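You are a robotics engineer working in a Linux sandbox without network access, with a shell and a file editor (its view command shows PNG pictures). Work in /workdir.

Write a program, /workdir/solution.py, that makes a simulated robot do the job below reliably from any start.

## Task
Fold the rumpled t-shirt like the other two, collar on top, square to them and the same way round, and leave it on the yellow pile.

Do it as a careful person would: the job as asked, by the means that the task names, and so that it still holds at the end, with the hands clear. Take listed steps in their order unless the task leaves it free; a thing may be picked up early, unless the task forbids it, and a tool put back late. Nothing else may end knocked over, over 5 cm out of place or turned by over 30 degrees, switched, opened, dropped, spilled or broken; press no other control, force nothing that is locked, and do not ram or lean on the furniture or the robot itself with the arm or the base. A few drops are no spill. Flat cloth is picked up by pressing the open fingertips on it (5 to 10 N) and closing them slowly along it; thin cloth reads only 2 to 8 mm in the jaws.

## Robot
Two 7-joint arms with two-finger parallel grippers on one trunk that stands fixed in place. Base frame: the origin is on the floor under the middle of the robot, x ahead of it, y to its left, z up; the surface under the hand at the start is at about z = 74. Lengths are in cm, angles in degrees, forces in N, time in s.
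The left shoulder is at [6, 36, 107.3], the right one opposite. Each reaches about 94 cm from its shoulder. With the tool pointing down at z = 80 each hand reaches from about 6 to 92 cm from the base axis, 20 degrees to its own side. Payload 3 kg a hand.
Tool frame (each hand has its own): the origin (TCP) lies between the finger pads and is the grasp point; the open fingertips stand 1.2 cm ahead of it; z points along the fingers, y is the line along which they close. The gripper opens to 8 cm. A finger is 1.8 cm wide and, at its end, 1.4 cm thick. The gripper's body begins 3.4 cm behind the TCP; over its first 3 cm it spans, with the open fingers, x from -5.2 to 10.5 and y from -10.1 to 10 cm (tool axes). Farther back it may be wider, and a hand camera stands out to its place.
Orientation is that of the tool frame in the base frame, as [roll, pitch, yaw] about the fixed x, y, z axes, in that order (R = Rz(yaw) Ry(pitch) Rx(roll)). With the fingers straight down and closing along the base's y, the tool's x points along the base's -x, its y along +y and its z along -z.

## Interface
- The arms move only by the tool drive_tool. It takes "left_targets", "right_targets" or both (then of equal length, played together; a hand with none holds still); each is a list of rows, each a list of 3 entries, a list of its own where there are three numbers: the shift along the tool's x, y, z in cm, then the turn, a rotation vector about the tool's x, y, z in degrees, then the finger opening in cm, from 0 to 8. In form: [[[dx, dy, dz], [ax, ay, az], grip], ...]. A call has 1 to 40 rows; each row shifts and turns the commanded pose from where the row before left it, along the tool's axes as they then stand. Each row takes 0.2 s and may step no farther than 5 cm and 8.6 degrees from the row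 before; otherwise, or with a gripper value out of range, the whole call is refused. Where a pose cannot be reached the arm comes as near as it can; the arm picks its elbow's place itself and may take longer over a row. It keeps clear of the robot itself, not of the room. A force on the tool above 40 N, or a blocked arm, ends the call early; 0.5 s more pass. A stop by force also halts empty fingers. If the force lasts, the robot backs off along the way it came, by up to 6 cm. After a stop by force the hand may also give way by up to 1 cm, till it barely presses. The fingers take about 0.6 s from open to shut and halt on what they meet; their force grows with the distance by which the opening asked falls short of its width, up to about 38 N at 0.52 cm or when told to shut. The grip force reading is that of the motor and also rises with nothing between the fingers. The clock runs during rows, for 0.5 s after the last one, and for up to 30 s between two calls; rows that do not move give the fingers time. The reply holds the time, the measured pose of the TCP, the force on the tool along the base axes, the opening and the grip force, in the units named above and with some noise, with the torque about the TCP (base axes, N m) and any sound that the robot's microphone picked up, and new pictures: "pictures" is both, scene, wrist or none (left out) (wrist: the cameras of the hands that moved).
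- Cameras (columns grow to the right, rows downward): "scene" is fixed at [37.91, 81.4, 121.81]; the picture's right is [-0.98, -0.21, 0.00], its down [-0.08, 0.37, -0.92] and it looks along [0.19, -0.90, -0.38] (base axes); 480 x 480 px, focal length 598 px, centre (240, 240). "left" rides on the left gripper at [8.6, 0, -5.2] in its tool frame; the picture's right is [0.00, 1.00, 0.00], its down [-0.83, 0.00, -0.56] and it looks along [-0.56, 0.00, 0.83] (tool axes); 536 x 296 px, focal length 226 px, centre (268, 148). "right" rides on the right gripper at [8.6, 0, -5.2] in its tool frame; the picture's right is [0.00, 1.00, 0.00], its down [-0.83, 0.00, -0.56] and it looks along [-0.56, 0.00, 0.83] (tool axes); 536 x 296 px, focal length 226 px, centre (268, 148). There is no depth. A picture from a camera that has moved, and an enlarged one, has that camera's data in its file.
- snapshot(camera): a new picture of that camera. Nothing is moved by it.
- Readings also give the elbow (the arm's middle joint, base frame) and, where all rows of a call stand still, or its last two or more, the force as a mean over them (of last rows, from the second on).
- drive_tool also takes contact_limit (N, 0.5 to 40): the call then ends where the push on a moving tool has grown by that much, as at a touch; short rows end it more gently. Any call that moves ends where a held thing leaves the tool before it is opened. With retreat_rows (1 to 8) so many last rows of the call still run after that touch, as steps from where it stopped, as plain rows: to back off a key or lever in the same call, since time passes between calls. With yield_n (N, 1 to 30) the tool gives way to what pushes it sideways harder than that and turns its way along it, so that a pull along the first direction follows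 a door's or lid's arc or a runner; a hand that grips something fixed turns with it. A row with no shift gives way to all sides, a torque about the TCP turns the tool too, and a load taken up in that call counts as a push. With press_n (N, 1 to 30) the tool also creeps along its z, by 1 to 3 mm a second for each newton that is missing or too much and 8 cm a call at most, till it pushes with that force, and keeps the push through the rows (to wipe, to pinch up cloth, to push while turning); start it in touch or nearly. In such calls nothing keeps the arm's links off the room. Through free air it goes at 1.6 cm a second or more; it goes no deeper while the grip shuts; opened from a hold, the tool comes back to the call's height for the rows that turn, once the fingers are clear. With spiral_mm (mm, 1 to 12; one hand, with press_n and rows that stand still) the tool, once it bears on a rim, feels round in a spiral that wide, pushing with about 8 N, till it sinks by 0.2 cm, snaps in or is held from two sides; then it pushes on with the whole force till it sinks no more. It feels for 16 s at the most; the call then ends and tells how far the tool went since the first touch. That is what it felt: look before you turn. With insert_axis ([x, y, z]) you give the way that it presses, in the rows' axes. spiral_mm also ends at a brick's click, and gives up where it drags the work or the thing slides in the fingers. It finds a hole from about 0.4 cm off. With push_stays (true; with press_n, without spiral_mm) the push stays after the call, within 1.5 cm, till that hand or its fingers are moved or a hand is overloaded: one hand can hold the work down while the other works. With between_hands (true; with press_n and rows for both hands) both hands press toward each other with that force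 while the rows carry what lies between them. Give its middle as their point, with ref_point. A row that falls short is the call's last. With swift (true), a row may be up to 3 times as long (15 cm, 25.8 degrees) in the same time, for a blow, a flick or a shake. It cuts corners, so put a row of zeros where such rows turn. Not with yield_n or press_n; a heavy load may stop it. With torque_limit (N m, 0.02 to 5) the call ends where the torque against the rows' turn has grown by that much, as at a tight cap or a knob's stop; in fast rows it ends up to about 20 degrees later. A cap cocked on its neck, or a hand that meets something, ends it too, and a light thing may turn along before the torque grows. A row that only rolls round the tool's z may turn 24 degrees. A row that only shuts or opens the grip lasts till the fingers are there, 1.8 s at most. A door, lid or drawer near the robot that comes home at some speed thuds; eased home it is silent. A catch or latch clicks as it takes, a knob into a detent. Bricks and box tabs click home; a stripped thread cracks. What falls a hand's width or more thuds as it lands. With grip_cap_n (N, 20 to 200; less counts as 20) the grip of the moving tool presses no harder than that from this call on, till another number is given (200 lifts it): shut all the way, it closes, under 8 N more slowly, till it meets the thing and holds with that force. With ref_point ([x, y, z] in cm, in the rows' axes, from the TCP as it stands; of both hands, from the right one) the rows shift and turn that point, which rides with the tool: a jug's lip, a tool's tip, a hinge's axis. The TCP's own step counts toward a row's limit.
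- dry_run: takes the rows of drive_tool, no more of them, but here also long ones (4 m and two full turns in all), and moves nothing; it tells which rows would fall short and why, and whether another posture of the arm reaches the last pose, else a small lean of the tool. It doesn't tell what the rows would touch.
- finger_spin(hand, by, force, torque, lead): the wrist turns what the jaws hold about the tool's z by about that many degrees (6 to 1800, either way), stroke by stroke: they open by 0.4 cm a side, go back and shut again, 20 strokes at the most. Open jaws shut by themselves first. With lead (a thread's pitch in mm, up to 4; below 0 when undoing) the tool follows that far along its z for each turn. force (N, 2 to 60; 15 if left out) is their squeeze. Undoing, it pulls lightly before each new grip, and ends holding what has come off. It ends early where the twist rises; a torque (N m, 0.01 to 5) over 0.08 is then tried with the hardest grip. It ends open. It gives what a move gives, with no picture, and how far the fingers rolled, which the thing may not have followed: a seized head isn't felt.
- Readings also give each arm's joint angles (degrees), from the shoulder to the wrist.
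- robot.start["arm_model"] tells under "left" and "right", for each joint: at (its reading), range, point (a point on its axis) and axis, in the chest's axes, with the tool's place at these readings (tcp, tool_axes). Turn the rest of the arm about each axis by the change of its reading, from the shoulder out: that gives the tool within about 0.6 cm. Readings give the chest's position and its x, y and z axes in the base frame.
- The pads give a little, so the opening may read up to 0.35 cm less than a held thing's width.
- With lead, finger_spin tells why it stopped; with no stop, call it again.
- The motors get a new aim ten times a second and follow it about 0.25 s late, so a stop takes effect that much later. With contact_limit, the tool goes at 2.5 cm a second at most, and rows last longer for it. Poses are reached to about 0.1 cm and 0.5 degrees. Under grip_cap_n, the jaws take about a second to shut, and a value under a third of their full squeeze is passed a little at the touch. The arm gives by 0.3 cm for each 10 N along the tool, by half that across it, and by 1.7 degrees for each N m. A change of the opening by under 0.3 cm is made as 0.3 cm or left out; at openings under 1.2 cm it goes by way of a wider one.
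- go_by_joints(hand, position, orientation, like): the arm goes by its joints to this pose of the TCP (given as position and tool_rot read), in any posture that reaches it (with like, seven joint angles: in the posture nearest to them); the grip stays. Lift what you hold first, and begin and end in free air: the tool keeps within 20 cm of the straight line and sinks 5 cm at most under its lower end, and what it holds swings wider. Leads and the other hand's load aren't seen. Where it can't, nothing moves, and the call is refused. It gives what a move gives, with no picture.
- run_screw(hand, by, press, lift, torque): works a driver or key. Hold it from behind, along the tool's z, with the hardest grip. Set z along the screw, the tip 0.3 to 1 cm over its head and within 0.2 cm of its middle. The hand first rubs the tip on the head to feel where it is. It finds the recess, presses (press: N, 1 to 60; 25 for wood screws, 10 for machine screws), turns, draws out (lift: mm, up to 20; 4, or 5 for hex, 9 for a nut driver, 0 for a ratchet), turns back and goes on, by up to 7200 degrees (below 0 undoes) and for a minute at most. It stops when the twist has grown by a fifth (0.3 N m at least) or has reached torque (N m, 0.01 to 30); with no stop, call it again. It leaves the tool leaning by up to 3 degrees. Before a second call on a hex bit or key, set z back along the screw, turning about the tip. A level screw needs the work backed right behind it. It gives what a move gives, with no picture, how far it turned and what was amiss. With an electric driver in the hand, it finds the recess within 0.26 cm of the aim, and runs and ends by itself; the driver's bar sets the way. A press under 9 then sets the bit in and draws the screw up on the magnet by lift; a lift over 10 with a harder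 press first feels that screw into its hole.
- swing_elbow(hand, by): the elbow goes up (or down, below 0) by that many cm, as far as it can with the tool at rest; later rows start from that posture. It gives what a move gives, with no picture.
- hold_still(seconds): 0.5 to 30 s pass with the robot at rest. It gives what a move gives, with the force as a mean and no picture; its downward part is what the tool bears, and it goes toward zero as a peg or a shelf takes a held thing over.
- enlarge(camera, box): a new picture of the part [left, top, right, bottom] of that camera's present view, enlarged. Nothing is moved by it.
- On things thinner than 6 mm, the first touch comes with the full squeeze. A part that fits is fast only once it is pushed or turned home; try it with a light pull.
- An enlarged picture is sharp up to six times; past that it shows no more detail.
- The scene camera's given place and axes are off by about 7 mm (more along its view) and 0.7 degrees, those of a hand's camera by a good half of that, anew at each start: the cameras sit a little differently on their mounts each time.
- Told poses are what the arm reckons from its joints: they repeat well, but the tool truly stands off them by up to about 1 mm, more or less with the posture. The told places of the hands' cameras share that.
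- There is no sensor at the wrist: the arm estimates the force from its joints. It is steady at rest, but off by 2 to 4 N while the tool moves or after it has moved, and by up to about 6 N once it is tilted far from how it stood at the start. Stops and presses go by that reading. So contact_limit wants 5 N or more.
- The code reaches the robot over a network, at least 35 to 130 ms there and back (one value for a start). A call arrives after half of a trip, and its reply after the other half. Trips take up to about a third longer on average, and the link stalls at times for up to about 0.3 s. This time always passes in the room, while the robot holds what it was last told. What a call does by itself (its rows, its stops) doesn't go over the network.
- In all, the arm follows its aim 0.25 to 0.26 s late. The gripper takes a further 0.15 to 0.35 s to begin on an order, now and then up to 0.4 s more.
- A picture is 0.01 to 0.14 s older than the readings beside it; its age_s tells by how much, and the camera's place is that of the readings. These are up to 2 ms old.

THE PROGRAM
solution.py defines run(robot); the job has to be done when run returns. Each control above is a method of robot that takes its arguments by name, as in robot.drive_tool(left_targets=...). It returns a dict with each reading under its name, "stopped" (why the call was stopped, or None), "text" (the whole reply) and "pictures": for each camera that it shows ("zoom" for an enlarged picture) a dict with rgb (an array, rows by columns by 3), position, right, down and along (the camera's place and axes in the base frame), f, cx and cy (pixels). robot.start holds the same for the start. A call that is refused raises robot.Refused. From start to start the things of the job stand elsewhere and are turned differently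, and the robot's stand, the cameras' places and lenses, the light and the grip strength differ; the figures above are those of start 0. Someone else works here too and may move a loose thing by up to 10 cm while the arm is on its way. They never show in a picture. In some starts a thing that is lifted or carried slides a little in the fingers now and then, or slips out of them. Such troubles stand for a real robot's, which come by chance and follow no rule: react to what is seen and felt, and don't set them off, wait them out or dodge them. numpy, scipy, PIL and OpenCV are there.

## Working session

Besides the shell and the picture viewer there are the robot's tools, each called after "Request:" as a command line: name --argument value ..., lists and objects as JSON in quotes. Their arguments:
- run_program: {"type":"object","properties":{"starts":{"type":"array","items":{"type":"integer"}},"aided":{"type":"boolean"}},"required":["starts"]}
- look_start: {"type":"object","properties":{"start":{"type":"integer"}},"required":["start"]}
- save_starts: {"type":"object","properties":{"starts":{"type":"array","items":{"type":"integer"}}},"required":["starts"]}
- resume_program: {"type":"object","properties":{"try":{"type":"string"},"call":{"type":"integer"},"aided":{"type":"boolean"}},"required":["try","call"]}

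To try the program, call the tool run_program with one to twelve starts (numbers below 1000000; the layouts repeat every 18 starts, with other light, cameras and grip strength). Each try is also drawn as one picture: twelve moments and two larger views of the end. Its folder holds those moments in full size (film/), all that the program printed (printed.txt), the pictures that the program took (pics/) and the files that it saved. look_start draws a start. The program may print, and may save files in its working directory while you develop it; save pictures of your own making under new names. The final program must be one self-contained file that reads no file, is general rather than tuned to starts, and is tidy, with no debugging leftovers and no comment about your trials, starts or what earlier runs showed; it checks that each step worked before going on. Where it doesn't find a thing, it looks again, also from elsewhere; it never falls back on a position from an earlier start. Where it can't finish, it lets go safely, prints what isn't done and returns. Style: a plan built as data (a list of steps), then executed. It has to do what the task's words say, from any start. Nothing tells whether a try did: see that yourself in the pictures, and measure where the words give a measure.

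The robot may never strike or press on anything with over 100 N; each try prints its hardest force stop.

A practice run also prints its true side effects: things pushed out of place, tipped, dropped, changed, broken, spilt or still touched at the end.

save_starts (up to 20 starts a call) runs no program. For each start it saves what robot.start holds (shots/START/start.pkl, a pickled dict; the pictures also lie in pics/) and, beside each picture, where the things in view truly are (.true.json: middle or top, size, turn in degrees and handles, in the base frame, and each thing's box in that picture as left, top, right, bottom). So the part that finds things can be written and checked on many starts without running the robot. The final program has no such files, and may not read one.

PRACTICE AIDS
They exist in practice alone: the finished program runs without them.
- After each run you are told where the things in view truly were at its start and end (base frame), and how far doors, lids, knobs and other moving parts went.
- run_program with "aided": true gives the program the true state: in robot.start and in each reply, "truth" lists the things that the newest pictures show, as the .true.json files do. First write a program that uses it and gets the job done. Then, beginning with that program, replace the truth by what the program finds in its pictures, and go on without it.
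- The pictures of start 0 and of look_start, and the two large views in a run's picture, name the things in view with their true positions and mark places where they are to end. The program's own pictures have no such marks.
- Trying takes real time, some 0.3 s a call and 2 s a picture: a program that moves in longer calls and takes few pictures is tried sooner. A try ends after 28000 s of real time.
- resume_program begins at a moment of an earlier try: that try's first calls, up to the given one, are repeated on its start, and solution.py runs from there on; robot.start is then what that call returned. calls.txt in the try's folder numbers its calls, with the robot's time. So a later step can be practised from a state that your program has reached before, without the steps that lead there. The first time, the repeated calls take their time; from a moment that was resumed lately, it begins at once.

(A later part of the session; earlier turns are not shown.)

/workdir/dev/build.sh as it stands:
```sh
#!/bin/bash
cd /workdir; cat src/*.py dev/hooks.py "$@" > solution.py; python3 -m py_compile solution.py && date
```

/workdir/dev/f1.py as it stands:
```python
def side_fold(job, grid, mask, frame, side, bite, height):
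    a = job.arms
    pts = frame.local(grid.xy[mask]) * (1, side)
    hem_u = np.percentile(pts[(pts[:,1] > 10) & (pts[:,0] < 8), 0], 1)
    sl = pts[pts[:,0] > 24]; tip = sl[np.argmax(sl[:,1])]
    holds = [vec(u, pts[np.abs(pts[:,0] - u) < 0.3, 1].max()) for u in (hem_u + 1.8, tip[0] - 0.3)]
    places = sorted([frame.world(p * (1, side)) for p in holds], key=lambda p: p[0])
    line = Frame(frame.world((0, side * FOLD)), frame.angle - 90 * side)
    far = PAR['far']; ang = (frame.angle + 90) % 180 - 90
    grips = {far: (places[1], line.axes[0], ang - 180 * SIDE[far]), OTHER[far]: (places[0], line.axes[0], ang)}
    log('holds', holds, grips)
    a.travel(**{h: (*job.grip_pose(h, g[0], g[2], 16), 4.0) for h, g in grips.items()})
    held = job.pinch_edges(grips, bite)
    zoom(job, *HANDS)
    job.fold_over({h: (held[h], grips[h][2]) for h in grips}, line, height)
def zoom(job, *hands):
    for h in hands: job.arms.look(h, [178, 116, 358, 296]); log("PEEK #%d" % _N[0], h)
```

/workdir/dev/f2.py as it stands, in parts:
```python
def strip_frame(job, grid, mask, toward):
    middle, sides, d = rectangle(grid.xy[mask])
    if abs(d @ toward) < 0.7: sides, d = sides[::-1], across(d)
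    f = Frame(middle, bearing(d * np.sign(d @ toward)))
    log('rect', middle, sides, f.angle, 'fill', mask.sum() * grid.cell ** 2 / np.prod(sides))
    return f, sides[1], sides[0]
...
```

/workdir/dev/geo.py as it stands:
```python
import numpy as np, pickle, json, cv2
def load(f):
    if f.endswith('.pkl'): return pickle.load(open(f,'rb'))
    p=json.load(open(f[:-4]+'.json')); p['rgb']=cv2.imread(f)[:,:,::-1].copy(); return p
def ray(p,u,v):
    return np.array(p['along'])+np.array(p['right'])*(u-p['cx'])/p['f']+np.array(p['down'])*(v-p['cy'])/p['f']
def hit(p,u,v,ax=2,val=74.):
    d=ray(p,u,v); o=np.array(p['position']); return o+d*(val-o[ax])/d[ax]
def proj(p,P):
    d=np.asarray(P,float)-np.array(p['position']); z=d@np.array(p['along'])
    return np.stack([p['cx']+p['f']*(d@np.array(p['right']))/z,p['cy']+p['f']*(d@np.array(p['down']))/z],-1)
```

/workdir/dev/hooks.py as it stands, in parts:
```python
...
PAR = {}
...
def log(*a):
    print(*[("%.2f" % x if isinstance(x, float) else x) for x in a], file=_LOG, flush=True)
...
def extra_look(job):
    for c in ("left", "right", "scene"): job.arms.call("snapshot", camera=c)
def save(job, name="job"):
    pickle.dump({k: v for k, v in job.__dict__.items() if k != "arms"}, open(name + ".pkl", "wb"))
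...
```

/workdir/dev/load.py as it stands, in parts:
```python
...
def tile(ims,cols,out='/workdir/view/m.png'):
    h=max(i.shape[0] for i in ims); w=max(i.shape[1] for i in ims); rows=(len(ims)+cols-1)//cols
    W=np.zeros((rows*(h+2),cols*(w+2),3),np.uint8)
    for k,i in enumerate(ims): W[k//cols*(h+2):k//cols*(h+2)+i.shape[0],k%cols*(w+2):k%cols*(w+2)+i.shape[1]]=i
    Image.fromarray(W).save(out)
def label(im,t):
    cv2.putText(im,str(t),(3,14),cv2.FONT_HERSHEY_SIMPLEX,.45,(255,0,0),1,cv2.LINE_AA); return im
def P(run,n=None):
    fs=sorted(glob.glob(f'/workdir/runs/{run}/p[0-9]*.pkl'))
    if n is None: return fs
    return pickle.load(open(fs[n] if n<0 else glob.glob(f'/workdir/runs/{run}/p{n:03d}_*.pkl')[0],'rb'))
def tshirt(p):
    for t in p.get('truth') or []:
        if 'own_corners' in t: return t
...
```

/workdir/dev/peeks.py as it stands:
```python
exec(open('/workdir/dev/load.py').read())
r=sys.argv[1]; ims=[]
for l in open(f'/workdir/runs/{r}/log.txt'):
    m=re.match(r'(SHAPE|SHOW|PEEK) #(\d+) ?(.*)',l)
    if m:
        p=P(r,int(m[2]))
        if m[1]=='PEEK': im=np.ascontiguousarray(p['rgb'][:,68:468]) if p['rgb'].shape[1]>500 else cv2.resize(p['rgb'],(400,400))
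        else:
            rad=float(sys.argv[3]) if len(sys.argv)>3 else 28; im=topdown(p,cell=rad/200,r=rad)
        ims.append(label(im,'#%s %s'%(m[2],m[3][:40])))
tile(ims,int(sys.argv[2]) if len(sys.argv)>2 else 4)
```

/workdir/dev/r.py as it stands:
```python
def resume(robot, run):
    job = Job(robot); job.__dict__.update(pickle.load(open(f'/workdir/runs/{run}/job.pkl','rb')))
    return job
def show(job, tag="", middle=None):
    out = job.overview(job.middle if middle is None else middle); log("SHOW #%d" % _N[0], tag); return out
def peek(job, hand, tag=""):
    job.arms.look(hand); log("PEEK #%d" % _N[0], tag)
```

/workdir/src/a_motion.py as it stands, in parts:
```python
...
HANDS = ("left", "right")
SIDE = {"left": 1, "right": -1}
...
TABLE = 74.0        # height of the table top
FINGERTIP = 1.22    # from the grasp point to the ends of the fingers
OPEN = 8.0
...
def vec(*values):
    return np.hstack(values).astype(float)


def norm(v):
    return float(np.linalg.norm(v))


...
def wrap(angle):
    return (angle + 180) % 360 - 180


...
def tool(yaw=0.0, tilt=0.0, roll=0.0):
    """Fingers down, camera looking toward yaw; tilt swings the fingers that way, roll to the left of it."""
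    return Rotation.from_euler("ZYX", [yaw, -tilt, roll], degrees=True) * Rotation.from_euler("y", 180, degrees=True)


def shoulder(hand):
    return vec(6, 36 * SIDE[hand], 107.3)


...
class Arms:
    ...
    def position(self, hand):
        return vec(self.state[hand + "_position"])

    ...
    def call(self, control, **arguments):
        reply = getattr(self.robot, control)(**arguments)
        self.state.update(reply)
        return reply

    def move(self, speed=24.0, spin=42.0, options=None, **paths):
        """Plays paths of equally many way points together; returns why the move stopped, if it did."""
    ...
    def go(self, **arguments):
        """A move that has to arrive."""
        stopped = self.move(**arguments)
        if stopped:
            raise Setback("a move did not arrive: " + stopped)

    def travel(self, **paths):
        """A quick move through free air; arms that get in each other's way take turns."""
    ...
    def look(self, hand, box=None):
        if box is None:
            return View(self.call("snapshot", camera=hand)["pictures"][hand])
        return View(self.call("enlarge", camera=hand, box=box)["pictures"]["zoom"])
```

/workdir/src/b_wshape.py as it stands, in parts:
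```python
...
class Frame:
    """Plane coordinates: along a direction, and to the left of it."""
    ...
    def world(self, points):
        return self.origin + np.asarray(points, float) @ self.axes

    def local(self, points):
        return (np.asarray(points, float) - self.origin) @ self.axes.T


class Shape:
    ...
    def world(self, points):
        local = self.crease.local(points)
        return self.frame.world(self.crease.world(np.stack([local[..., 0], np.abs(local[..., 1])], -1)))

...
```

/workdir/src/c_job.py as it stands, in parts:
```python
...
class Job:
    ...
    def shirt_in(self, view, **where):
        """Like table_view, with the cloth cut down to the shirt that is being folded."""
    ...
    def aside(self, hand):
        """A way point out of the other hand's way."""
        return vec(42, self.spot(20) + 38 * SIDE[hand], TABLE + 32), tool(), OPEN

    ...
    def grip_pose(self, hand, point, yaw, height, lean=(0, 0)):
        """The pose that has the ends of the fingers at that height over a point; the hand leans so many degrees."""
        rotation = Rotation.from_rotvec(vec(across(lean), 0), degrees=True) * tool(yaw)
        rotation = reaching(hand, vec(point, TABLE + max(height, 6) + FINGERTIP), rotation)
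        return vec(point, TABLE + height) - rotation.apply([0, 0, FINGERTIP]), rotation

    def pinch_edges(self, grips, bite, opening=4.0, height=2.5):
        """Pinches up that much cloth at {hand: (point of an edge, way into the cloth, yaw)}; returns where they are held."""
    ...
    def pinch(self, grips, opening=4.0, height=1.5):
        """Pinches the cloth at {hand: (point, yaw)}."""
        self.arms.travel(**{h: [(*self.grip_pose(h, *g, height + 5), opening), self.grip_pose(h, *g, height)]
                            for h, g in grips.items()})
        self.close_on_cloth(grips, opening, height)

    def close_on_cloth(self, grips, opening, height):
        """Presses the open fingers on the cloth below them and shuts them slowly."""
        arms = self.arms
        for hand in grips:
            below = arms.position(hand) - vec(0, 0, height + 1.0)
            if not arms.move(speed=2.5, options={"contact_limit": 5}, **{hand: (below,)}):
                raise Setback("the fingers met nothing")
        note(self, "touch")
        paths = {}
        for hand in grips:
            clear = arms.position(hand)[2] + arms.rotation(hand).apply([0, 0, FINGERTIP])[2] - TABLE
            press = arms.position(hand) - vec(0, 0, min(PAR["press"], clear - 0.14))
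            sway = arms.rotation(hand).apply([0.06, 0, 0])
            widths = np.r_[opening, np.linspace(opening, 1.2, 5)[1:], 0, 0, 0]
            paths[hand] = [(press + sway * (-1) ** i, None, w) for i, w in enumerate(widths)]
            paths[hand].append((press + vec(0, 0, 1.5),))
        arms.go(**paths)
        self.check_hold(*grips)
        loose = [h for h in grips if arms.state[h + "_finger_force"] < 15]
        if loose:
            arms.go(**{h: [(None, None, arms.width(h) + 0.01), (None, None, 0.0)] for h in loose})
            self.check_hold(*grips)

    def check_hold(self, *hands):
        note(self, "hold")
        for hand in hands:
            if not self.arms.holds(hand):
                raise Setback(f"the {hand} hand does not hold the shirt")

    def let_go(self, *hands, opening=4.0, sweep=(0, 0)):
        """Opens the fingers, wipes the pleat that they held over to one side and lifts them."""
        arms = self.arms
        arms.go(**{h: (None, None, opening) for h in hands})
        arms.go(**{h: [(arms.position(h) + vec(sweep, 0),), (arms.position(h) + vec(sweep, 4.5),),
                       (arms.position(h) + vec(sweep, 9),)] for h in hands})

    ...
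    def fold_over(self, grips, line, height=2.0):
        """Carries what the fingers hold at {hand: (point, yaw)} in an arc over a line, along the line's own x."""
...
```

View /workdir/view/m.png

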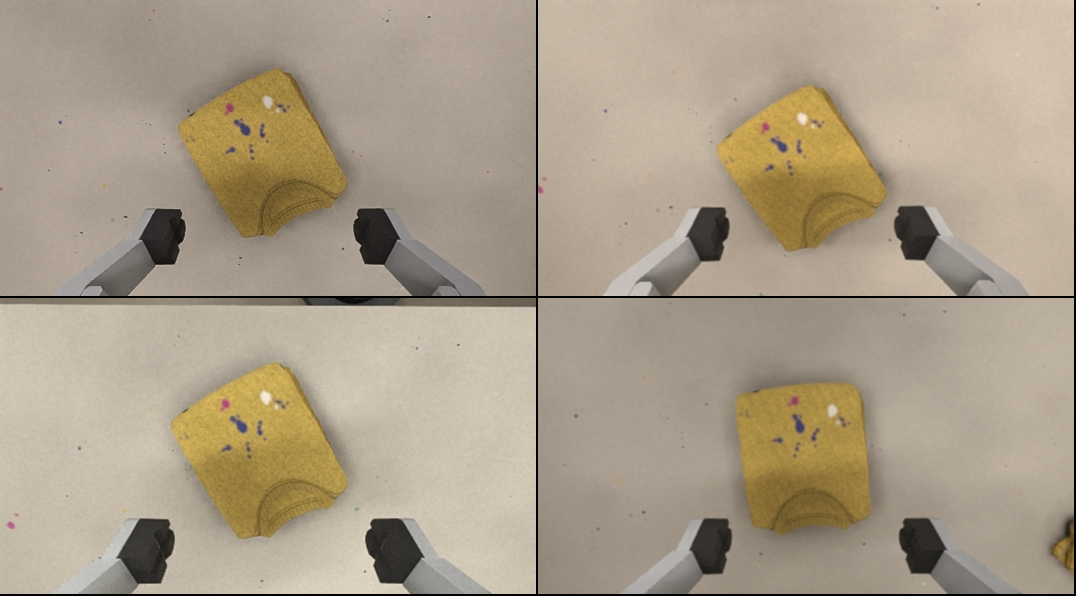

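```bash
cd /workdir; cat > dev/t1.py <<'E'
exec(open('/workdir/dev/load.py').read())
for s in range(18):
    fs=glob.glob(f'/workdir/shots/{s}/pics/*scene*.true.json')
    T=json.load(open(fs[0])); T=T if isinstance(T,list) else T.get('things',T)
    p=[t for t in T if t['name']=='yellow pile' and 'centre' in t]
    h=[t for t in T if t['name']=='yellow t-shirt']
    if not p: print(s,'none'); continue
    p=p[0]; a=(p['yaw']+90+90)%180-90; f=Frame(p['centre'][:2],a)
    d=lambda u,v,hh='left': norm(f.world((u,v))-shoulder(hh)[:2])
    print(s,p['centre'][:2],'yaw',p['yaw'],'dir %.0f'%a,'FL %.0f NL %.0f NR %.0f FR %.0f'%(d(8.5,7),d(-9,7),d(-9,-7),d(8.5,-7)),'right FR %.0f'%d(8.5,-7,'right'),'heap',h[0]['centre'][:2] if h else None)
E
python3 dev/t1.py
```

```text
0 [51.5, -29.6] yaw -121.0 dir -31 FL 85 NL 69 NR 75 FR 91 right FR 49 heap [70.3, 33.3]
1 [55.0, -22.1] yaw -61.0 dir 29 FL 71 NL 68 NR 82 FR 85 right FR 61 heap [68.4, 38.2]
2 [64.0, -38.4] yaw -57.0 dir 33 FL 89 NL 87 NR 101 FR 102 right FR 69 heap [70.8, 23.4]
3 none
4 [60.7, -36.2] yaw -62.0 dir 28 FL 86 NL 83 NR 97 FR 99 right FR 66 heap [74.3, 27.3]
5 [51.3, -34.0] yaw -85.0 dir 5 FL 82 NL 73 NR 86 FR 94 right FR 55 heap [64.2, 20.4]
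6 [57.4, -18.3] yaw -106.0 dir -16 FL 79 NL 63 NR 71 FR 86 right FR 58 heap [73.0, 36.0]
7 [61.3, -20.0] yaw -66.0 dir 24 FL 76 NL 69 NR 83 FR 88 right FR 67 heap [74.5, 48.4]
8 [63.2, -21.7] yaw -80.0 dir 10 FL 81 NL 70 NR 83 FR 92 right FR 67 heap [78.3, 34.7]
9 [65.7, -31.3] yaw -85.0 dir 5 FL 90 NL 79 NR 91 FR 101 right FR 69 heap [76.0, 33.2]
10 [57.6, -43.6] yaw -86.0 dir 4 FL 93 NL 84 NR 97 FR 105 right FR 62 heap [67.7, 16.2]
11 [66.8, -29.0] yaw -68.0 dir 22 FL 86 NL 79 NR 93 FR 99 right FR 71 heap [81.7, 33.6]
12 [51.1, -31.8] yaw -83.0 dir 7 FL 80 NL 71 NR 84 FR 92 right FR 54 heap [71.5, 33.3]
13 [55.4, -35.6] yaw -86.0 dir 4 FL 86 NL 76 NR 89 FR 97 right FR 59 heap [73.8, 32.0]
14 [48.0, -18.6] yaw -69.0 dir 21 FL 65 NL 60 NR 74 FR 78 right FR 54 heap [64.1, 38.1]
15 [65.5, -33.6] yaw -98.0 dir -8 FL 94 NL 80 NR 90 FR 103 right FR 67 heap [81.4, 20.5]
16 [48.5, -40.6] yaw -67.0 dir 23 FL 82 NL 80 NR 94 FR 96 right FR 54 heap [64.3, 25.8]
17 [67.1, -31.2] yaw -86.0 dir 4 FL 91 NL 80 NR 91 FR 102 right FR 70 heap [76.8, 22.6]
```

```bash
cd /workdir; cat > dev/f3.py <<'E'
def end_grips(job, grid, mask, f, half):
    pts = f.local(grid.xy[mask]); grips = {}
    sign = 1 if abs(wrap(f.angle)) < 90 else -1
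    ang = wrap(f.angle + (0 if sign > 0 else 180))
    for h in HANDS:
        v = half * SIDE[h] * sign
        end = pts[np.abs(pts[:,1] - v) < 0.8, 0].max()
        grips[h] = (f.world((end, v)), -f.axes[0], ang - 90 * SIDE[h])
    return grips
def half_fold2(job, grid, mask, toward, bite, height):
    a = job.arms
    f, L, W = strip_frame(job, grid, mask, toward)   # x toward the end that is lifted
    grips = end_grips(job, grid, mask, f, W / 2 - 2.2)
    line = Frame(f.world((-L/2 + PAR['top'], 0)), f.angle + 180)
    a.travel(**{h: (*job.grip_pose(h, g[0], g[2], 16), 4.0) for h, g in grips.items()})
    held = job.pinch_edges(grips, bite)
    zoom(job, *HANDS)
    job.fold_over({h: (held[h], grips[h][2]) for h in grips}, line, height)
    job.middle = line.world((11, 0))
def carry2(job, grid, mask, toward, target, bite, opening):
    a = job.arms
    f, L, W = strip_frame(job, grid, mask, toward)   # x toward the held end
    half = W / 2 - 2.4
    grips = end_grips(job, grid, mask, f, half)
    a.travel(**{h: (*job.grip_pose(h, g[0], g[2], 16), opening) for h, g in grips.items()})
    held = job.pinch_edges(grips, bite, opening, height=4.0)
    zoom(job, *HANDS)
    drop = L - bite
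    ang = (f.angle + 90) % 180 - 90
    here = Frame(np.mean(list(held.values()), 0), ang); inward = -np.sign(f.axes[0] @ here.axes[0])
    def st(frame, x, height): return {h: job.grip_pose(h, frame.world((x, half * SIDE[h])), frame.angle - 90 * SIDE[h], height) for h in HANDS}
    def path(*s): return {h: [q[h] for q in s] for h in HANDS}
    way = PAR['way']; start = -way * 11
    mid = Frame(here.world((inward * drop * 0.7, 0)) * 0.5 + target.world((start, 0)) * 0.5, (ang + target.angle) / 2)
    a.go(**path(st(here, inward * 2, 10), st(here, inward * drop * 0.6, drop + 1), st(here, inward * drop * 0.7, drop + 7), st(mid, 0, drop + 8), st(target, start - way * 1.5, 4.2 + drop + 2)))
    job.check_hold(*HANDS); peek(job, 'right'); peek(job, 'scene')
    a.go(speed=15.0, **path(st(target, start + way * 1, 4.2 + drop - 1), st(target, start + way * (drop - 4), 4.2 + 6), st(target, start + way * (drop - 0.5), 4.2 + 2.5)))
    job.check_hold(*HANDS); peek(job, 'right')
    job.let_go(*HANDS, sweep=target.axes[0] * way * PAR['sweep'], opening=opening)
    a.travel(left=job.aside('left'), right=(vec(target.origin - vec(9, 0), TABLE + 32), tool(0, -10), OPEN))
    peek(job, 'right'); log('SHOW #%d' % _N[0]); peek(job, 'scene')
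E
cat > dev/e10.py <<'E'
def run(robot):
    PAR.update(press=0.2, loss=1.0, lean=15.0, sweep=2.5, top=23.0, way=-1)
    job = resume(robot, '018_start0'); a = job.arms
    try:
        grid, rgb, mask, seen = job.shirt_in(a.look('left'), height=TABLE + 1.0)
        half_fold2(job, grid, mask, vec(1, 0), 2.6, 2.8)
        grid, rgb, mask, seen = show(job); save(job); peek(job, 'scene')
        carry2(job, grid, mask, vec(1, 0), Frame((51.7, -29.5), -31.5), 3.5, 5.0)
    except Exception as e:
        log(traceback.format_exc()); extra_look(job)
    print(''.join(l for l in open('log.txt') if 'TRUE' not in l)[-2500:])
E
dev/build.sh dev/r.py dev/f1.py dev/f2.py dev/f3.py dev/e10.py; tail -3 runs/018_start0/calls.txt | cut -c1-200
```

```text
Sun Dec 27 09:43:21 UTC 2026
112 152.6 s drive_tool
113 152.8 s snapshot
114 153.0 s snapshot
```

Request:
resume_program --try "018_start0" --call 114 --aided true

```text
start 0: the program ran to its end; ended at 164 s after 12 calls; force stops 0; side effects: smock is still touched; picture: runs/019_start0/film.png
truly, at the start (base frame, cm): yellow pile top [52.2, -29.4, 78.0], turned -122.0 degrees; yellow t-shirt middle [70.3, 33.3, 76.2], its own corners (two of the hem, then the upper outer ends) [[75.0, 36.3, 74.3], [69.9, 32.7, 74.2], [66.2, 39.0, 74.1], [76.2, 22.5, 74.2]], the middle of its top edge [66.2, 29.2, 74.2], 22% lying open; yellow pile middle [51.5, -29.6, 77.1], turned -121.0 degrees; folded yellow t-shirt middle [52.4, -29.3, 75.0], turned -123.0 degrees
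truly, at the end (base frame, cm): yellow pile top [52.2, -29.4, 78.0], turned -122.0 degrees; yellow t-shirt middle [56.0, 13.1, 74.8], its own corners (two of the hem, then the upper outer ends) [[77.0, 18.6, 76.7], [78.4, 10.7, 75.4], [46.0, 16.6, 75.3], [41.7, 15.4, 75.9]], the middle of its top edge [36.1, 11.0, 74.2], 57% lying open; folded yellow t-shirt middle [52.4, -29.3, 75.0], turned -123.0 degrees; yellow pile middle [51.5, -29.6, 77.1], turned -121.0 degrees
rect [55.2 12.8] [20.3 44.5] 2.39 fill 0.94
PEEK #5 edge shift [array([0.8, 0. ]), array([0.8, 0. ])]
   touch #8 t 161.00 l [76.44, 21.59, 75.8] Fz0.9 w4.0 g0.1 r [77.84, 5.66, 76.26] Fz1.7 w4.0 g0.0
   hold #9 t 163.70 l [76.48, 21.65, 77.01] Fz-0.2 w0.25 g18.0 r [77.83, 5.68, 77.55] Fz-0.5 w0.0 g29.4
Traceback (most recent call last):
  File "solution.py", line 978, in run
    half_fold2(job, grid, mask, vec(1, 0), 2.6, 2.8)
    ~~~~~~~~~~^^^^^^^^^^^^^^^^^^^^^^^^^^^^^^^^^^^^^^
  File "solution.py", line 947, in half_fold2
    held = job.pinch_edges(grips, bite)
  File "solution.py", line 535, in pinch_edges
    self.close_on_cloth(grips, opening, height - 1.0)
    ~~~~~~~~~~~~~~~~~~~^^^^^^^^^^^^^^^^^^^^^^^^^^^^^^
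  File "solution.py", line 571, in close_on_cloth
    self.check_hold(*grips)
    ~~~~~~~~~~~~~~~^^^^^^^^
  File "solution.py", line 581, in check_hold
    raise Setback(f"the {hand} hand does not hold the shirt")
<run_path>.Setback: the right hand does not hold the shirt
```

```bash
cd /workdir; cat > dev/allp.py <<'E'
exec(open('/workdir/dev/load.py').read())
r=sys.argv[1]; ims=[]
want=[int(x) for x in sys.argv[3:]]
for f in P(r):
    n=int(os.path.basename(f)[1:4])
    if want and n not in want: continue
    p=pickle.load(open(f,'rb')); im=p['rgb']
    im=np.ascontiguousarray(im) if im.shape[1]>500 else cv2.resize(im,(296,296))
    ims.append(label(im,os.path.basename(f)))
tile(ims,int(sys.argv[2]))
E
python3 dev/allp.py 019_start0 3
```

```text
(no output)
```

View /workdir/view/m.png

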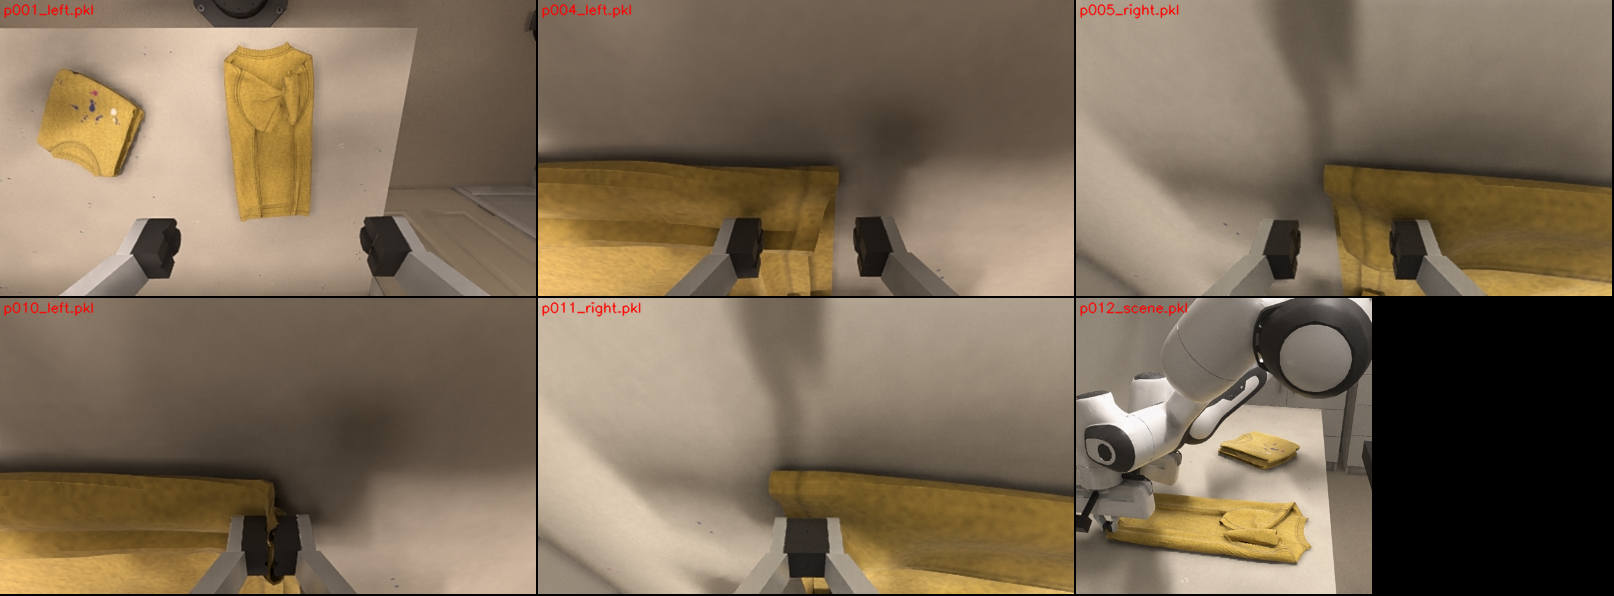

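```bash
cd /workdir; cat runs/019_start0/calls.txt | tail -14; cat > dev/e11.py <<'E'
def run(robot):
    PAR.update(press=0.2, loss=1.0, lean=15.0, sweep=2.5, top=23.0, way=-1)
    job = resume(robot, '018_start0'); a = job.arms
    try:
        for z in (1.3, 1.0, 0.85, 0.7, 0.55, 0.4, 0.25):
            P = {h: a.position(h) for h in HANDS}
            s = a.move(speed=3, **{h: (vec(P[h][:2], TABLE + z + FINGERTIP),) for h in HANDS})
            a.call('hold_still', seconds=0.5)
            log(z, s, *[f"{a.position(h)[2]-TABLE-FINGERTIP:.2f} F {a.state[h+'_force']}" for h in HANDS])
            if max(a.state[h+'_force'][2] for h in HANDS) > 22: break
        zoom(job, *HANDS)
    except Exception as e:
        log(traceback.format_exc()); extra_look(job)
    print(''.join(l for l in open('log.txt') if 'TRUE' not in l)[-2500:])
E
dev/build.sh dev/r.py dev/f1.py dev/f2.py dev/f3.py dev/e11.py
```

```text
113 152.8 s snapshot
114 153.0 s snapshot
115 153.2 s snapshot
116 155.9 s drive_tool
117 157.0 s drive_tool
118 157.2 s snapshot
119 157.3 s snapshot
120 158.2 s drive_tool
121 159.7 s drive_tool
122 161.0 s drive_tool
123 163.7 s drive_tool
124 163.8 s snapshot
125 164.0 s snapshot
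126 164.1 s snapshot
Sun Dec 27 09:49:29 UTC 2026
```

Request:
resume_program --try "019_start0" --call 120 --aided true

```text
start 0: the program ran to its end; ended at 173 s after 16 calls; force stops 0; side effects: smock is still touched; picture: runs/020_start0/film.png
truly, at the start (base frame, cm): yellow pile top [52.2, -29.4, 78.0], turned -122.0 degrees; yellow t-shirt middle [70.3, 33.3, 76.2], its own corners (two of the hem, then the upper outer ends) [[75.0, 36.3, 74.3], [69.9, 32.7, 74.2], [66.2, 39.0, 74.1], [76.2, 22.5, 74.2]], the middle of its top edge [66.2, 29.2, 74.2], 22% lying open; yellow pile middle [51.5, -29.6, 77.1], turned -121.0 degrees; folded yellow t-shirt middle [52.4, -29.3, 75.0], turned -123.0 degrees
truly, at the end (base frame, cm): yellow pile top [52.2, -29.4, 78.0], turned -122.0 degrees; yellow t-shirt middle [54.5, 13.0, 74.7], its own corners (two of the hem, then the upper outer ends) [[75.7, 18.0, 75.7], [77.2, 9.9, 76.1], [44.5, 16.5, 75.3], [40.2, 15.4, 75.9]], the middle of its top edge [34.6, 11.0, 74.2], 58% lying open; folded yellow t-shirt middle [52.4, -29.3, 75.0], turned -123.0 degrees; yellow pile middle [51.5, -29.6, 77.1], turned -121.0 degrees
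1.30 None 1.27 F [1.1, -0.9, 0.3] 1.29 F [0.0, -0.5, 1.0]
1.00 None 0.98 F [0.9, -0.2, 0.3] 1.06 F [-0.5, 0.3, 2.8]
0.85 None 0.88 F [0.4, -0.3, 0.2] 1.02 F [-0.8, -0.6, 4.2]
0.70 None 0.70 F [0.1, -0.8, 1.1] 0.97 F [-1.3, -1.2, 8.4]
0.55 None 0.59 F [0.7, -1.3, 2.4] 0.91 F [-2.7, -2.0, 14.2]
0.40 None 0.48 F [0.2, -1.7, 4.1] 0.90 F [-3.3, -3.1, 21.2]
0.25 None 0.44 F [0.8, 0.1, 6.9] 0.87 F [-4.8, -2.9, 30.5]
PEEK #15 left
PEEK #16 right
```

```bash
cd /workdir
python3 - <<'E'
import re
s=open('/workdir/src/c_job.py').read()
s=s.replace("self.close_on_cloth(grips, opening, height - 1.0)\n        return","self.close_on_cloth({h: g[1] for h, g in grips.items()}, opening, height - 1.0)\n        return")
s=s.replace("        self.close_on_cloth(grips, opening, height)\n","        self.close_on_cloth({h: vec(0, 0) for h in grips}, opening, height)\n")
s=s.replace("""            paths[hand] = [(press + sway * (-1) ** i, None, w) for i, w in enumerate(widths)]
            paths[hand].append((press + vec(0, 0, 1.5),))""","""            follow = np.outer(opening - np.r_[opening, widths[:-1]], vec(grips[hand], 0)) / 2
            paths[hand] = [(press + follow[i] + sway * (-1) ** i, None, w) for i, w in enumerate(widths)]
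            paths[hand].append((press + follow[-1] + vec(0, 0, 1.5),))""")
open('/workdir/src/c_job.py','w').write(s)
s=open('/workdir/dev/f3.py').read()
s=s.replace("def half_fold2(job, grid, mask, toward, bite, height):","def half_fold2(job, grid, mask, toward, bite, height, opening=4.0):").replace("held = job.pinch_edges(grips, bite)\n","held = job.pinch_edges(grips, bite, opening)\n").replace("W / 2 - 2.2","6.9").replace("half = W / 2 - 2.4","half = 6.9")
open('/workdir/dev/f3.py','w').write(s)
s=open('/workdir/dev/e10.py').read()
s=s.replace("2.6, 2.8)","4.8, 3.0, 3.8)").replace("3.5, 5.0)","6.2, 5.0)")
open('/workdir/dev/e10.py','w').write(s)
E
dev/build.sh dev/r.py dev/f1.py dev/f2.py dev/f3.py dev/e10.py
```

```text
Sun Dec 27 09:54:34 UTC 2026
```

Request:
resume_program --try "018_start0" --call 114 --aided true

```text
start 0: the program ran to its end; ended at 212 s after 38 calls; force stops 0; side effects: none; picture: runs/021_start0/film.png
truly, at the start (base frame, cm): yellow pile top [52.2, -29.4, 78.0], turned -122.0 degrees; yellow t-shirt middle [70.3, 33.3, 76.2], its own corners (two of the hem, then the upper outer ends) [[75.0, 36.3, 74.3], [69.9, 32.7, 74.2], [66.2, 39.0, 74.1], [76.2, 22.5, 74.2]], the middle of its top edge [66.2, 29.2, 74.2], 22% lying open; yellow pile middle [51.5, -29.6, 77.1], turned -121.0 degrees; folded yellow t-shirt middle [52.4, -29.3, 75.0], turned -123.0 degrees
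truly, at the end (base frame, cm): yellow pile top [52.2, -29.4, 78.0], turned -122.0 degrees; yellow t-shirt middle [51.7, -29.2, 79.6], its own corners (two of the hem, then the upper outer ends) [[62.5, -27.6, 78.8], [53.9, -39.9, 78.4], [55.4, -27.8, 80.6], [55.3, -29.2, 80.0]], the middle of its top edge [60.9, -35.2, 78.3], 28% lying open; yellow pile middle [51.5, -29.6, 77.1], turned -121.0 degrees; folded yellow t-shirt middle [52.4, -29.3, 75.0], turned -123.0 degrees
rect [55.2 12.9] [20.3 44.4] 3.01 fill 0.94
PEEK #5 edge shift [array([1.2, 0.1]), array([1. , 0.1])]
   touch #8 t 162.60 l [74.07, 20.75, 75.8] Fz1.6 w3.69 g0.0 r [75.21, 7.0, 76.32] Fz1.7 w3.69 g0.0
   hold #9 t 165.20 l [72.22, 20.63, 77.0] Fz0.2 w0.62 g29.2 r [73.23, 6.95, 77.44] Fz0.3 w0.47 g5.7
   hold #10 t 171.10 l [72.25, 20.64, 77.03] Fz0.3 w0.59 g29.3 r [73.24, 6.95, 77.45] Fz0.0 w0.47 g5.6
PEEK #11 left
PEEK #12 right
   hold #13 t 176.10 l [39.66, 18.93, 78.26] Fz0.4 w0.59 g29.2 r [40.0, 5.18, 78.21] Fz1.5 w0.47 g5.0
SHOW #17 
PEEK #18 
rect [44.5 12.4] [20.6 22. ] 4.93 fill 0.92
PEEK #22 edge shift [array([0.7, 0.1]), array([0.4, 0. ])]
   touch #25 t 192.30 l [51.64, 19.97, 76.39] Fz1.9 w4.99 g0.1 r [52.38, 6.32, 76.26] Fz2.6 w4.96 g0.1
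   hold #26 t 194.90 l [49.08, 19.71, 77.58] Fz0.3 w0.96 g36.0 r [49.88, 6.02, 77.42] Fz0.6 w0.74 g24.1
PEEK #27 left
PEEK #28 right
   hold #29 t 200.10 l [65.48, -29.77, 96.73] Fz-0.2 w0.93 g34.4 r [58.98, -41.97, 97.18] Fz-0.4 w0.74 g23.2
PEEK #30 
PEEK #31 
   hold #32 t 203.60 l [51.82, -21.35, 82.15] Fz1.0 w0.9 g33.5 r [44.46, -33.08, 81.94] Fz0.4 w0.74 g23.7
PEEK #33 
PEEK #37 
SHOW #37
PEEK #38
```

```bash
cd /workdir; python3 dev/peeks.py 021_start0 5 20
```

```text
(no output)
```

View /workdir/view/m.png

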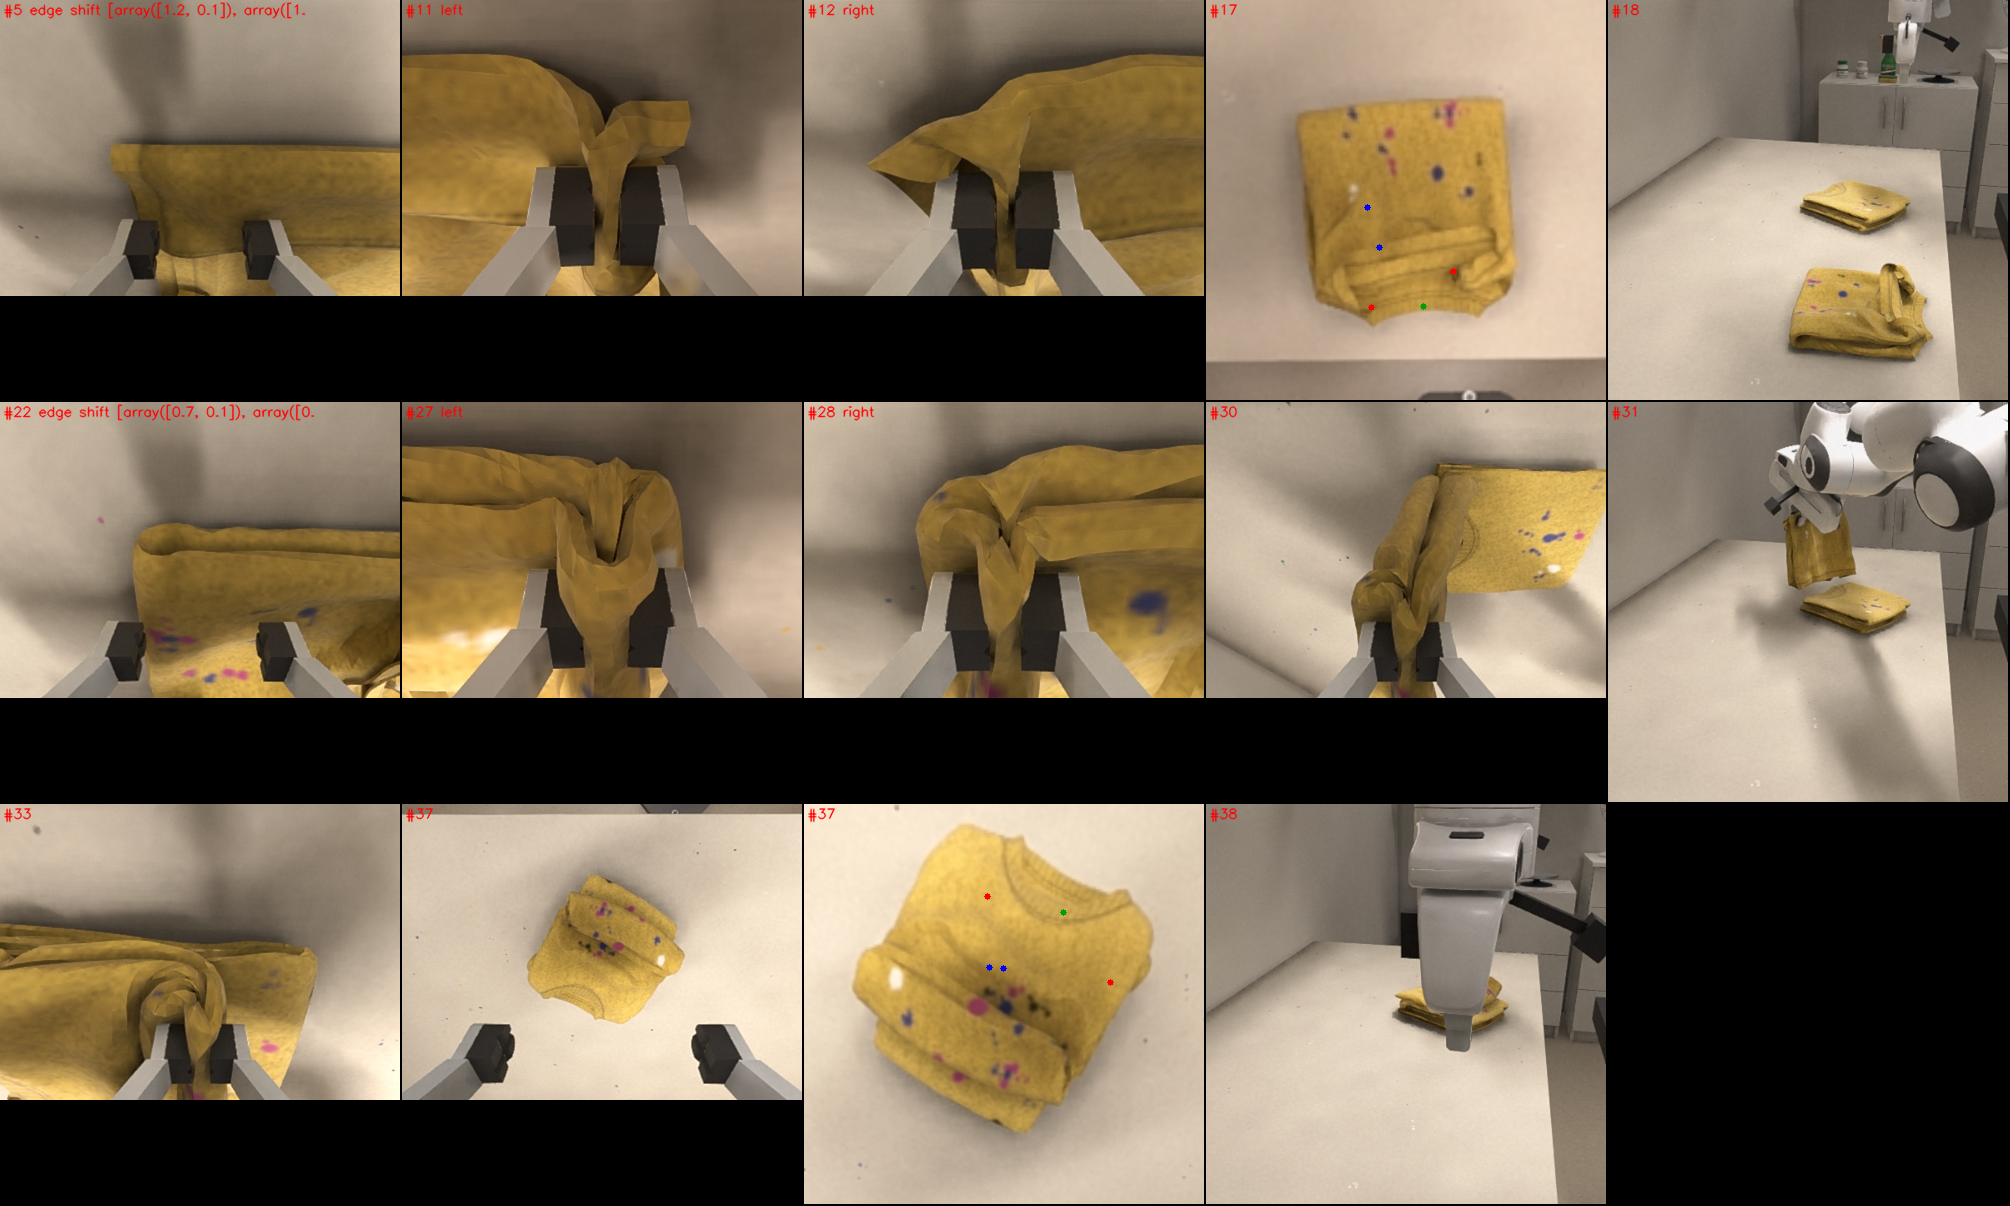

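```bash
cd /workdir
cat > dev/e12.py <<'E'
def run(robot):
    PAR.update(press=0.2, loss=1.0, lean=15.0, sweep=2.5, top=23.0, way=-1)
    job = resume(robot, '021_start0'); a = job.arms
    try:
        grid, rgb, mask, seen = job.shirt_in(a.look('left'), height=TABLE + 1.5)
        carry2(job, grid, mask, vec(1, 0), Frame((51.7, -29.5), -31.5), 3.3, 4.6)
    except Exception as e:
        log(traceback.format_exc()); extra_look(job)
    print(''.join(l for l in open('log.txt') if 'TRUE' not in l)[-2500:])
E
dev/build.sh dev/r.py dev/f1.py dev/f2.py dev/f3.py dev/e12.py
```

```text
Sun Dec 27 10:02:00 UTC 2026
```

Request:
resume_program --try "021_start0" --call 132 --aided true

```text
start 0: the program ran to its end; ended at 218 s after 21 calls; force stops 0; side effects: none; picture: runs/022_start0/film.png
truly, at the start (base frame, cm): yellow pile top [52.2, -29.4, 78.0], turned -122.0 degrees; yellow t-shirt middle [70.3, 33.3, 76.2], its own corners (two of the hem, then the upper outer ends) [[75.0, 36.3, 74.3], [69.9, 32.7, 74.2], [66.2, 39.0, 74.1], [76.2, 22.5, 74.2]], the middle of its top edge [66.2, 29.2, 74.2], 22% lying open; yellow pile middle [51.5, -29.6, 77.1], turned -121.0 degrees; folded yellow t-shirt middle [52.4, -29.3, 75.0], turned -123.0 degrees
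truly, at the end (base frame, cm): yellow pile top [52.2, -29.4, 78.0], turned -122.0 degrees; yellow t-shirt middle [51.9, -29.6, 79.6], its own corners (two of the hem, then the upper outer ends) [[62.8, -25.7, 78.4], [55.4, -40.8, 78.3], [56.1, -28.4, 80.5], [58.0, -30.2, 80.1]], the middle of its top edge [60.5, -36.6, 78.1], 30% lying open; yellow pile middle [51.5, -29.6, 77.1], turned -121.0 degrees; folded yellow t-shirt middle [52.4, -29.3, 75.0], turned -123.0 degrees
rect [44.3 12.5] [20.2 21.6] 4.57 fill 0.92
PEEK #5 edge shift [array([0.6, 0. ]), array([0.4, 0. ])]
   touch #8 t 193.40 l [53.81, 20.14, 76.24] Fz2.7 w4.59 g0.0 r [54.75, 6.34, 76.18] Fz3.3 w4.56 g0.1
   hold #9 t 196.60 l [51.52, 20.04, 77.54] Fz0.0 w0.65 g17.7 r [52.44, 6.2, 77.37] Fz0.6 w0.65 g17.0
PEEK #10 left
PEEK #11 right
   hold #12 t 202.30 l [65.64, -29.5, 99.75] Fz0.3 w0.65 g17.2 r [58.85, -42.0, 99.62] Fz0.8 w0.65 g17.3
PEEK #13 
PEEK #14 
   hold #15 t 206.00 l [49.56, -20.37, 81.56] Fz1.6 w0.65 g17.5 r [42.33, -31.88, 81.85] Fz0.5 w0.65 g16.7
PEEK #16 
PEEK #20 
SHOW #20
PEEK #21
```

```bash
cd /workdir; python3 dev/peeks.py 022_start0 5 20
```

```text
(no output)
```

View /workdir/view/m.png

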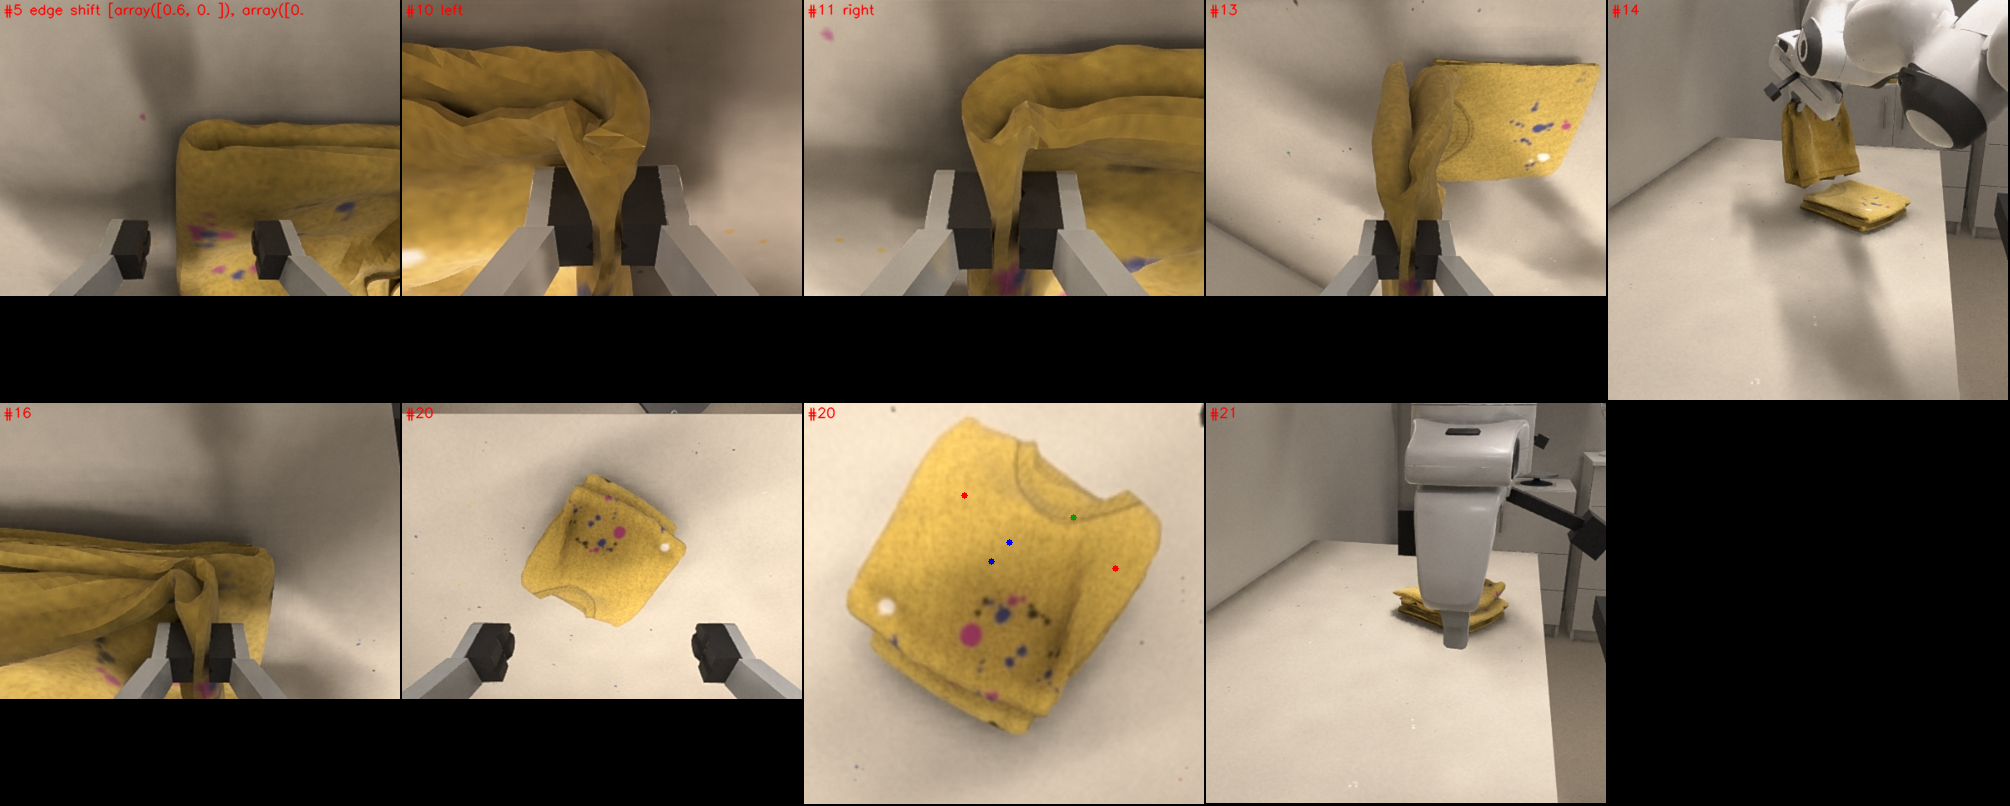

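```bash
cd /workdir; cat > dev/t1.py <<'E'
exec(open('/workdir/dev/load.py').read())
for r,n in (('021_start0',17),('021_start0',37),('022_start0',20)):
    p=P(r,n); print(tshirt(p)); print([t for t in p['truth'] if 'top' in t])
E
python3 dev/t1.py; ls runs/022_start0 runs/022_start0/film
```

```text
{'name': 'yellow t-shirt', 'centre': [45.7, 12.7, 75.3], 'corners': [[36.2, 21.8, 74.6], [36.4, 3.0, 74.5], [55.2, 3.2, 75.8], [54.1, 22.8, 75.2]], 'top_z': 79.7, 'own_corners': [[35.0, 16.1, 75.1], [38.6, 7.9, 78.6], [45.0, 16.5, 75.3], [41.0, 15.3, 74.9]], 'lies_open': 0.29, 'neck': [35.1, 10.9, 74.2]}
[{'name': 'yellow pile', 'top': [52.2, -29.4, 78.0], 'size': [25.0, 29.0], 'yaw': -122.0}]
{'name': 'yellow t-shirt', 'centre': [51.7, -29.2, 79.6], 'corners': [[40.3, -34.2, 80.3], [55.7, -42.4, 79.0], [65.0, -26.1, 79.2], [50.2, -16.9, 80.6]], 'top_z': 83.1, 'own_corners': [[62.5, -27.6, 78.8], [53.9, -39.9, 78.4], [55.4, -27.8, 80.6], [55.3, -29.2, 80.0]], 'lies_open': 0.28, 'neck': [60.9, -35.2, 78.3]}
[{'name': 'yellow pile', 'top': [52.2, -29.4, 78.0], 'size': [25.0, 29.0], 'yaw': -122.0}]
{'name': 'yellow t-shirt', 'centre': [51.9, -29.6, 79.6], 'corners': [[39.6, -33.2, 81.1], [56.3, -43.1, 79.9], [65.6, -26.8, 79.3], [48.7, -16.7, 80.7]], 'top_z': 81.9, 'own_corners': [[62.8, -25.7, 78.4], [55.4, -40.8, 78.3], [56.1, -28.4, 80.5], [58.0, -30.2, 80.1]], 'lies_open': 0.3, 'neck': [60.5, -36.6, 78.1]}
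[{'name': 'yellow pile', 'top': [52.2, -29.4, 78.0], 'size': [25.0, 29.0], 'yaw': -122.0}]
runs/022_start0:
calls.txt
film
film.png
log.txt
p001_left.pkl
p004_left.pkl
p005_right.pkl
p010_zoom.pkl
p011_zoom.pkl
p013_right.pkl
p014_scene.pkl
p016_right.pkl
p020_right.pkl
p021_scene.pkl
pics
printed.txt
solution.py

runs/022_start0/film:
00_153s.png
01_161s.png
02_171s.png
03_171s.png
04_182s.png
05_183s.png
06_193s.png
07_203s.png
08_214s.png
09_214s.png
10_218s.png
11_218s.png
```

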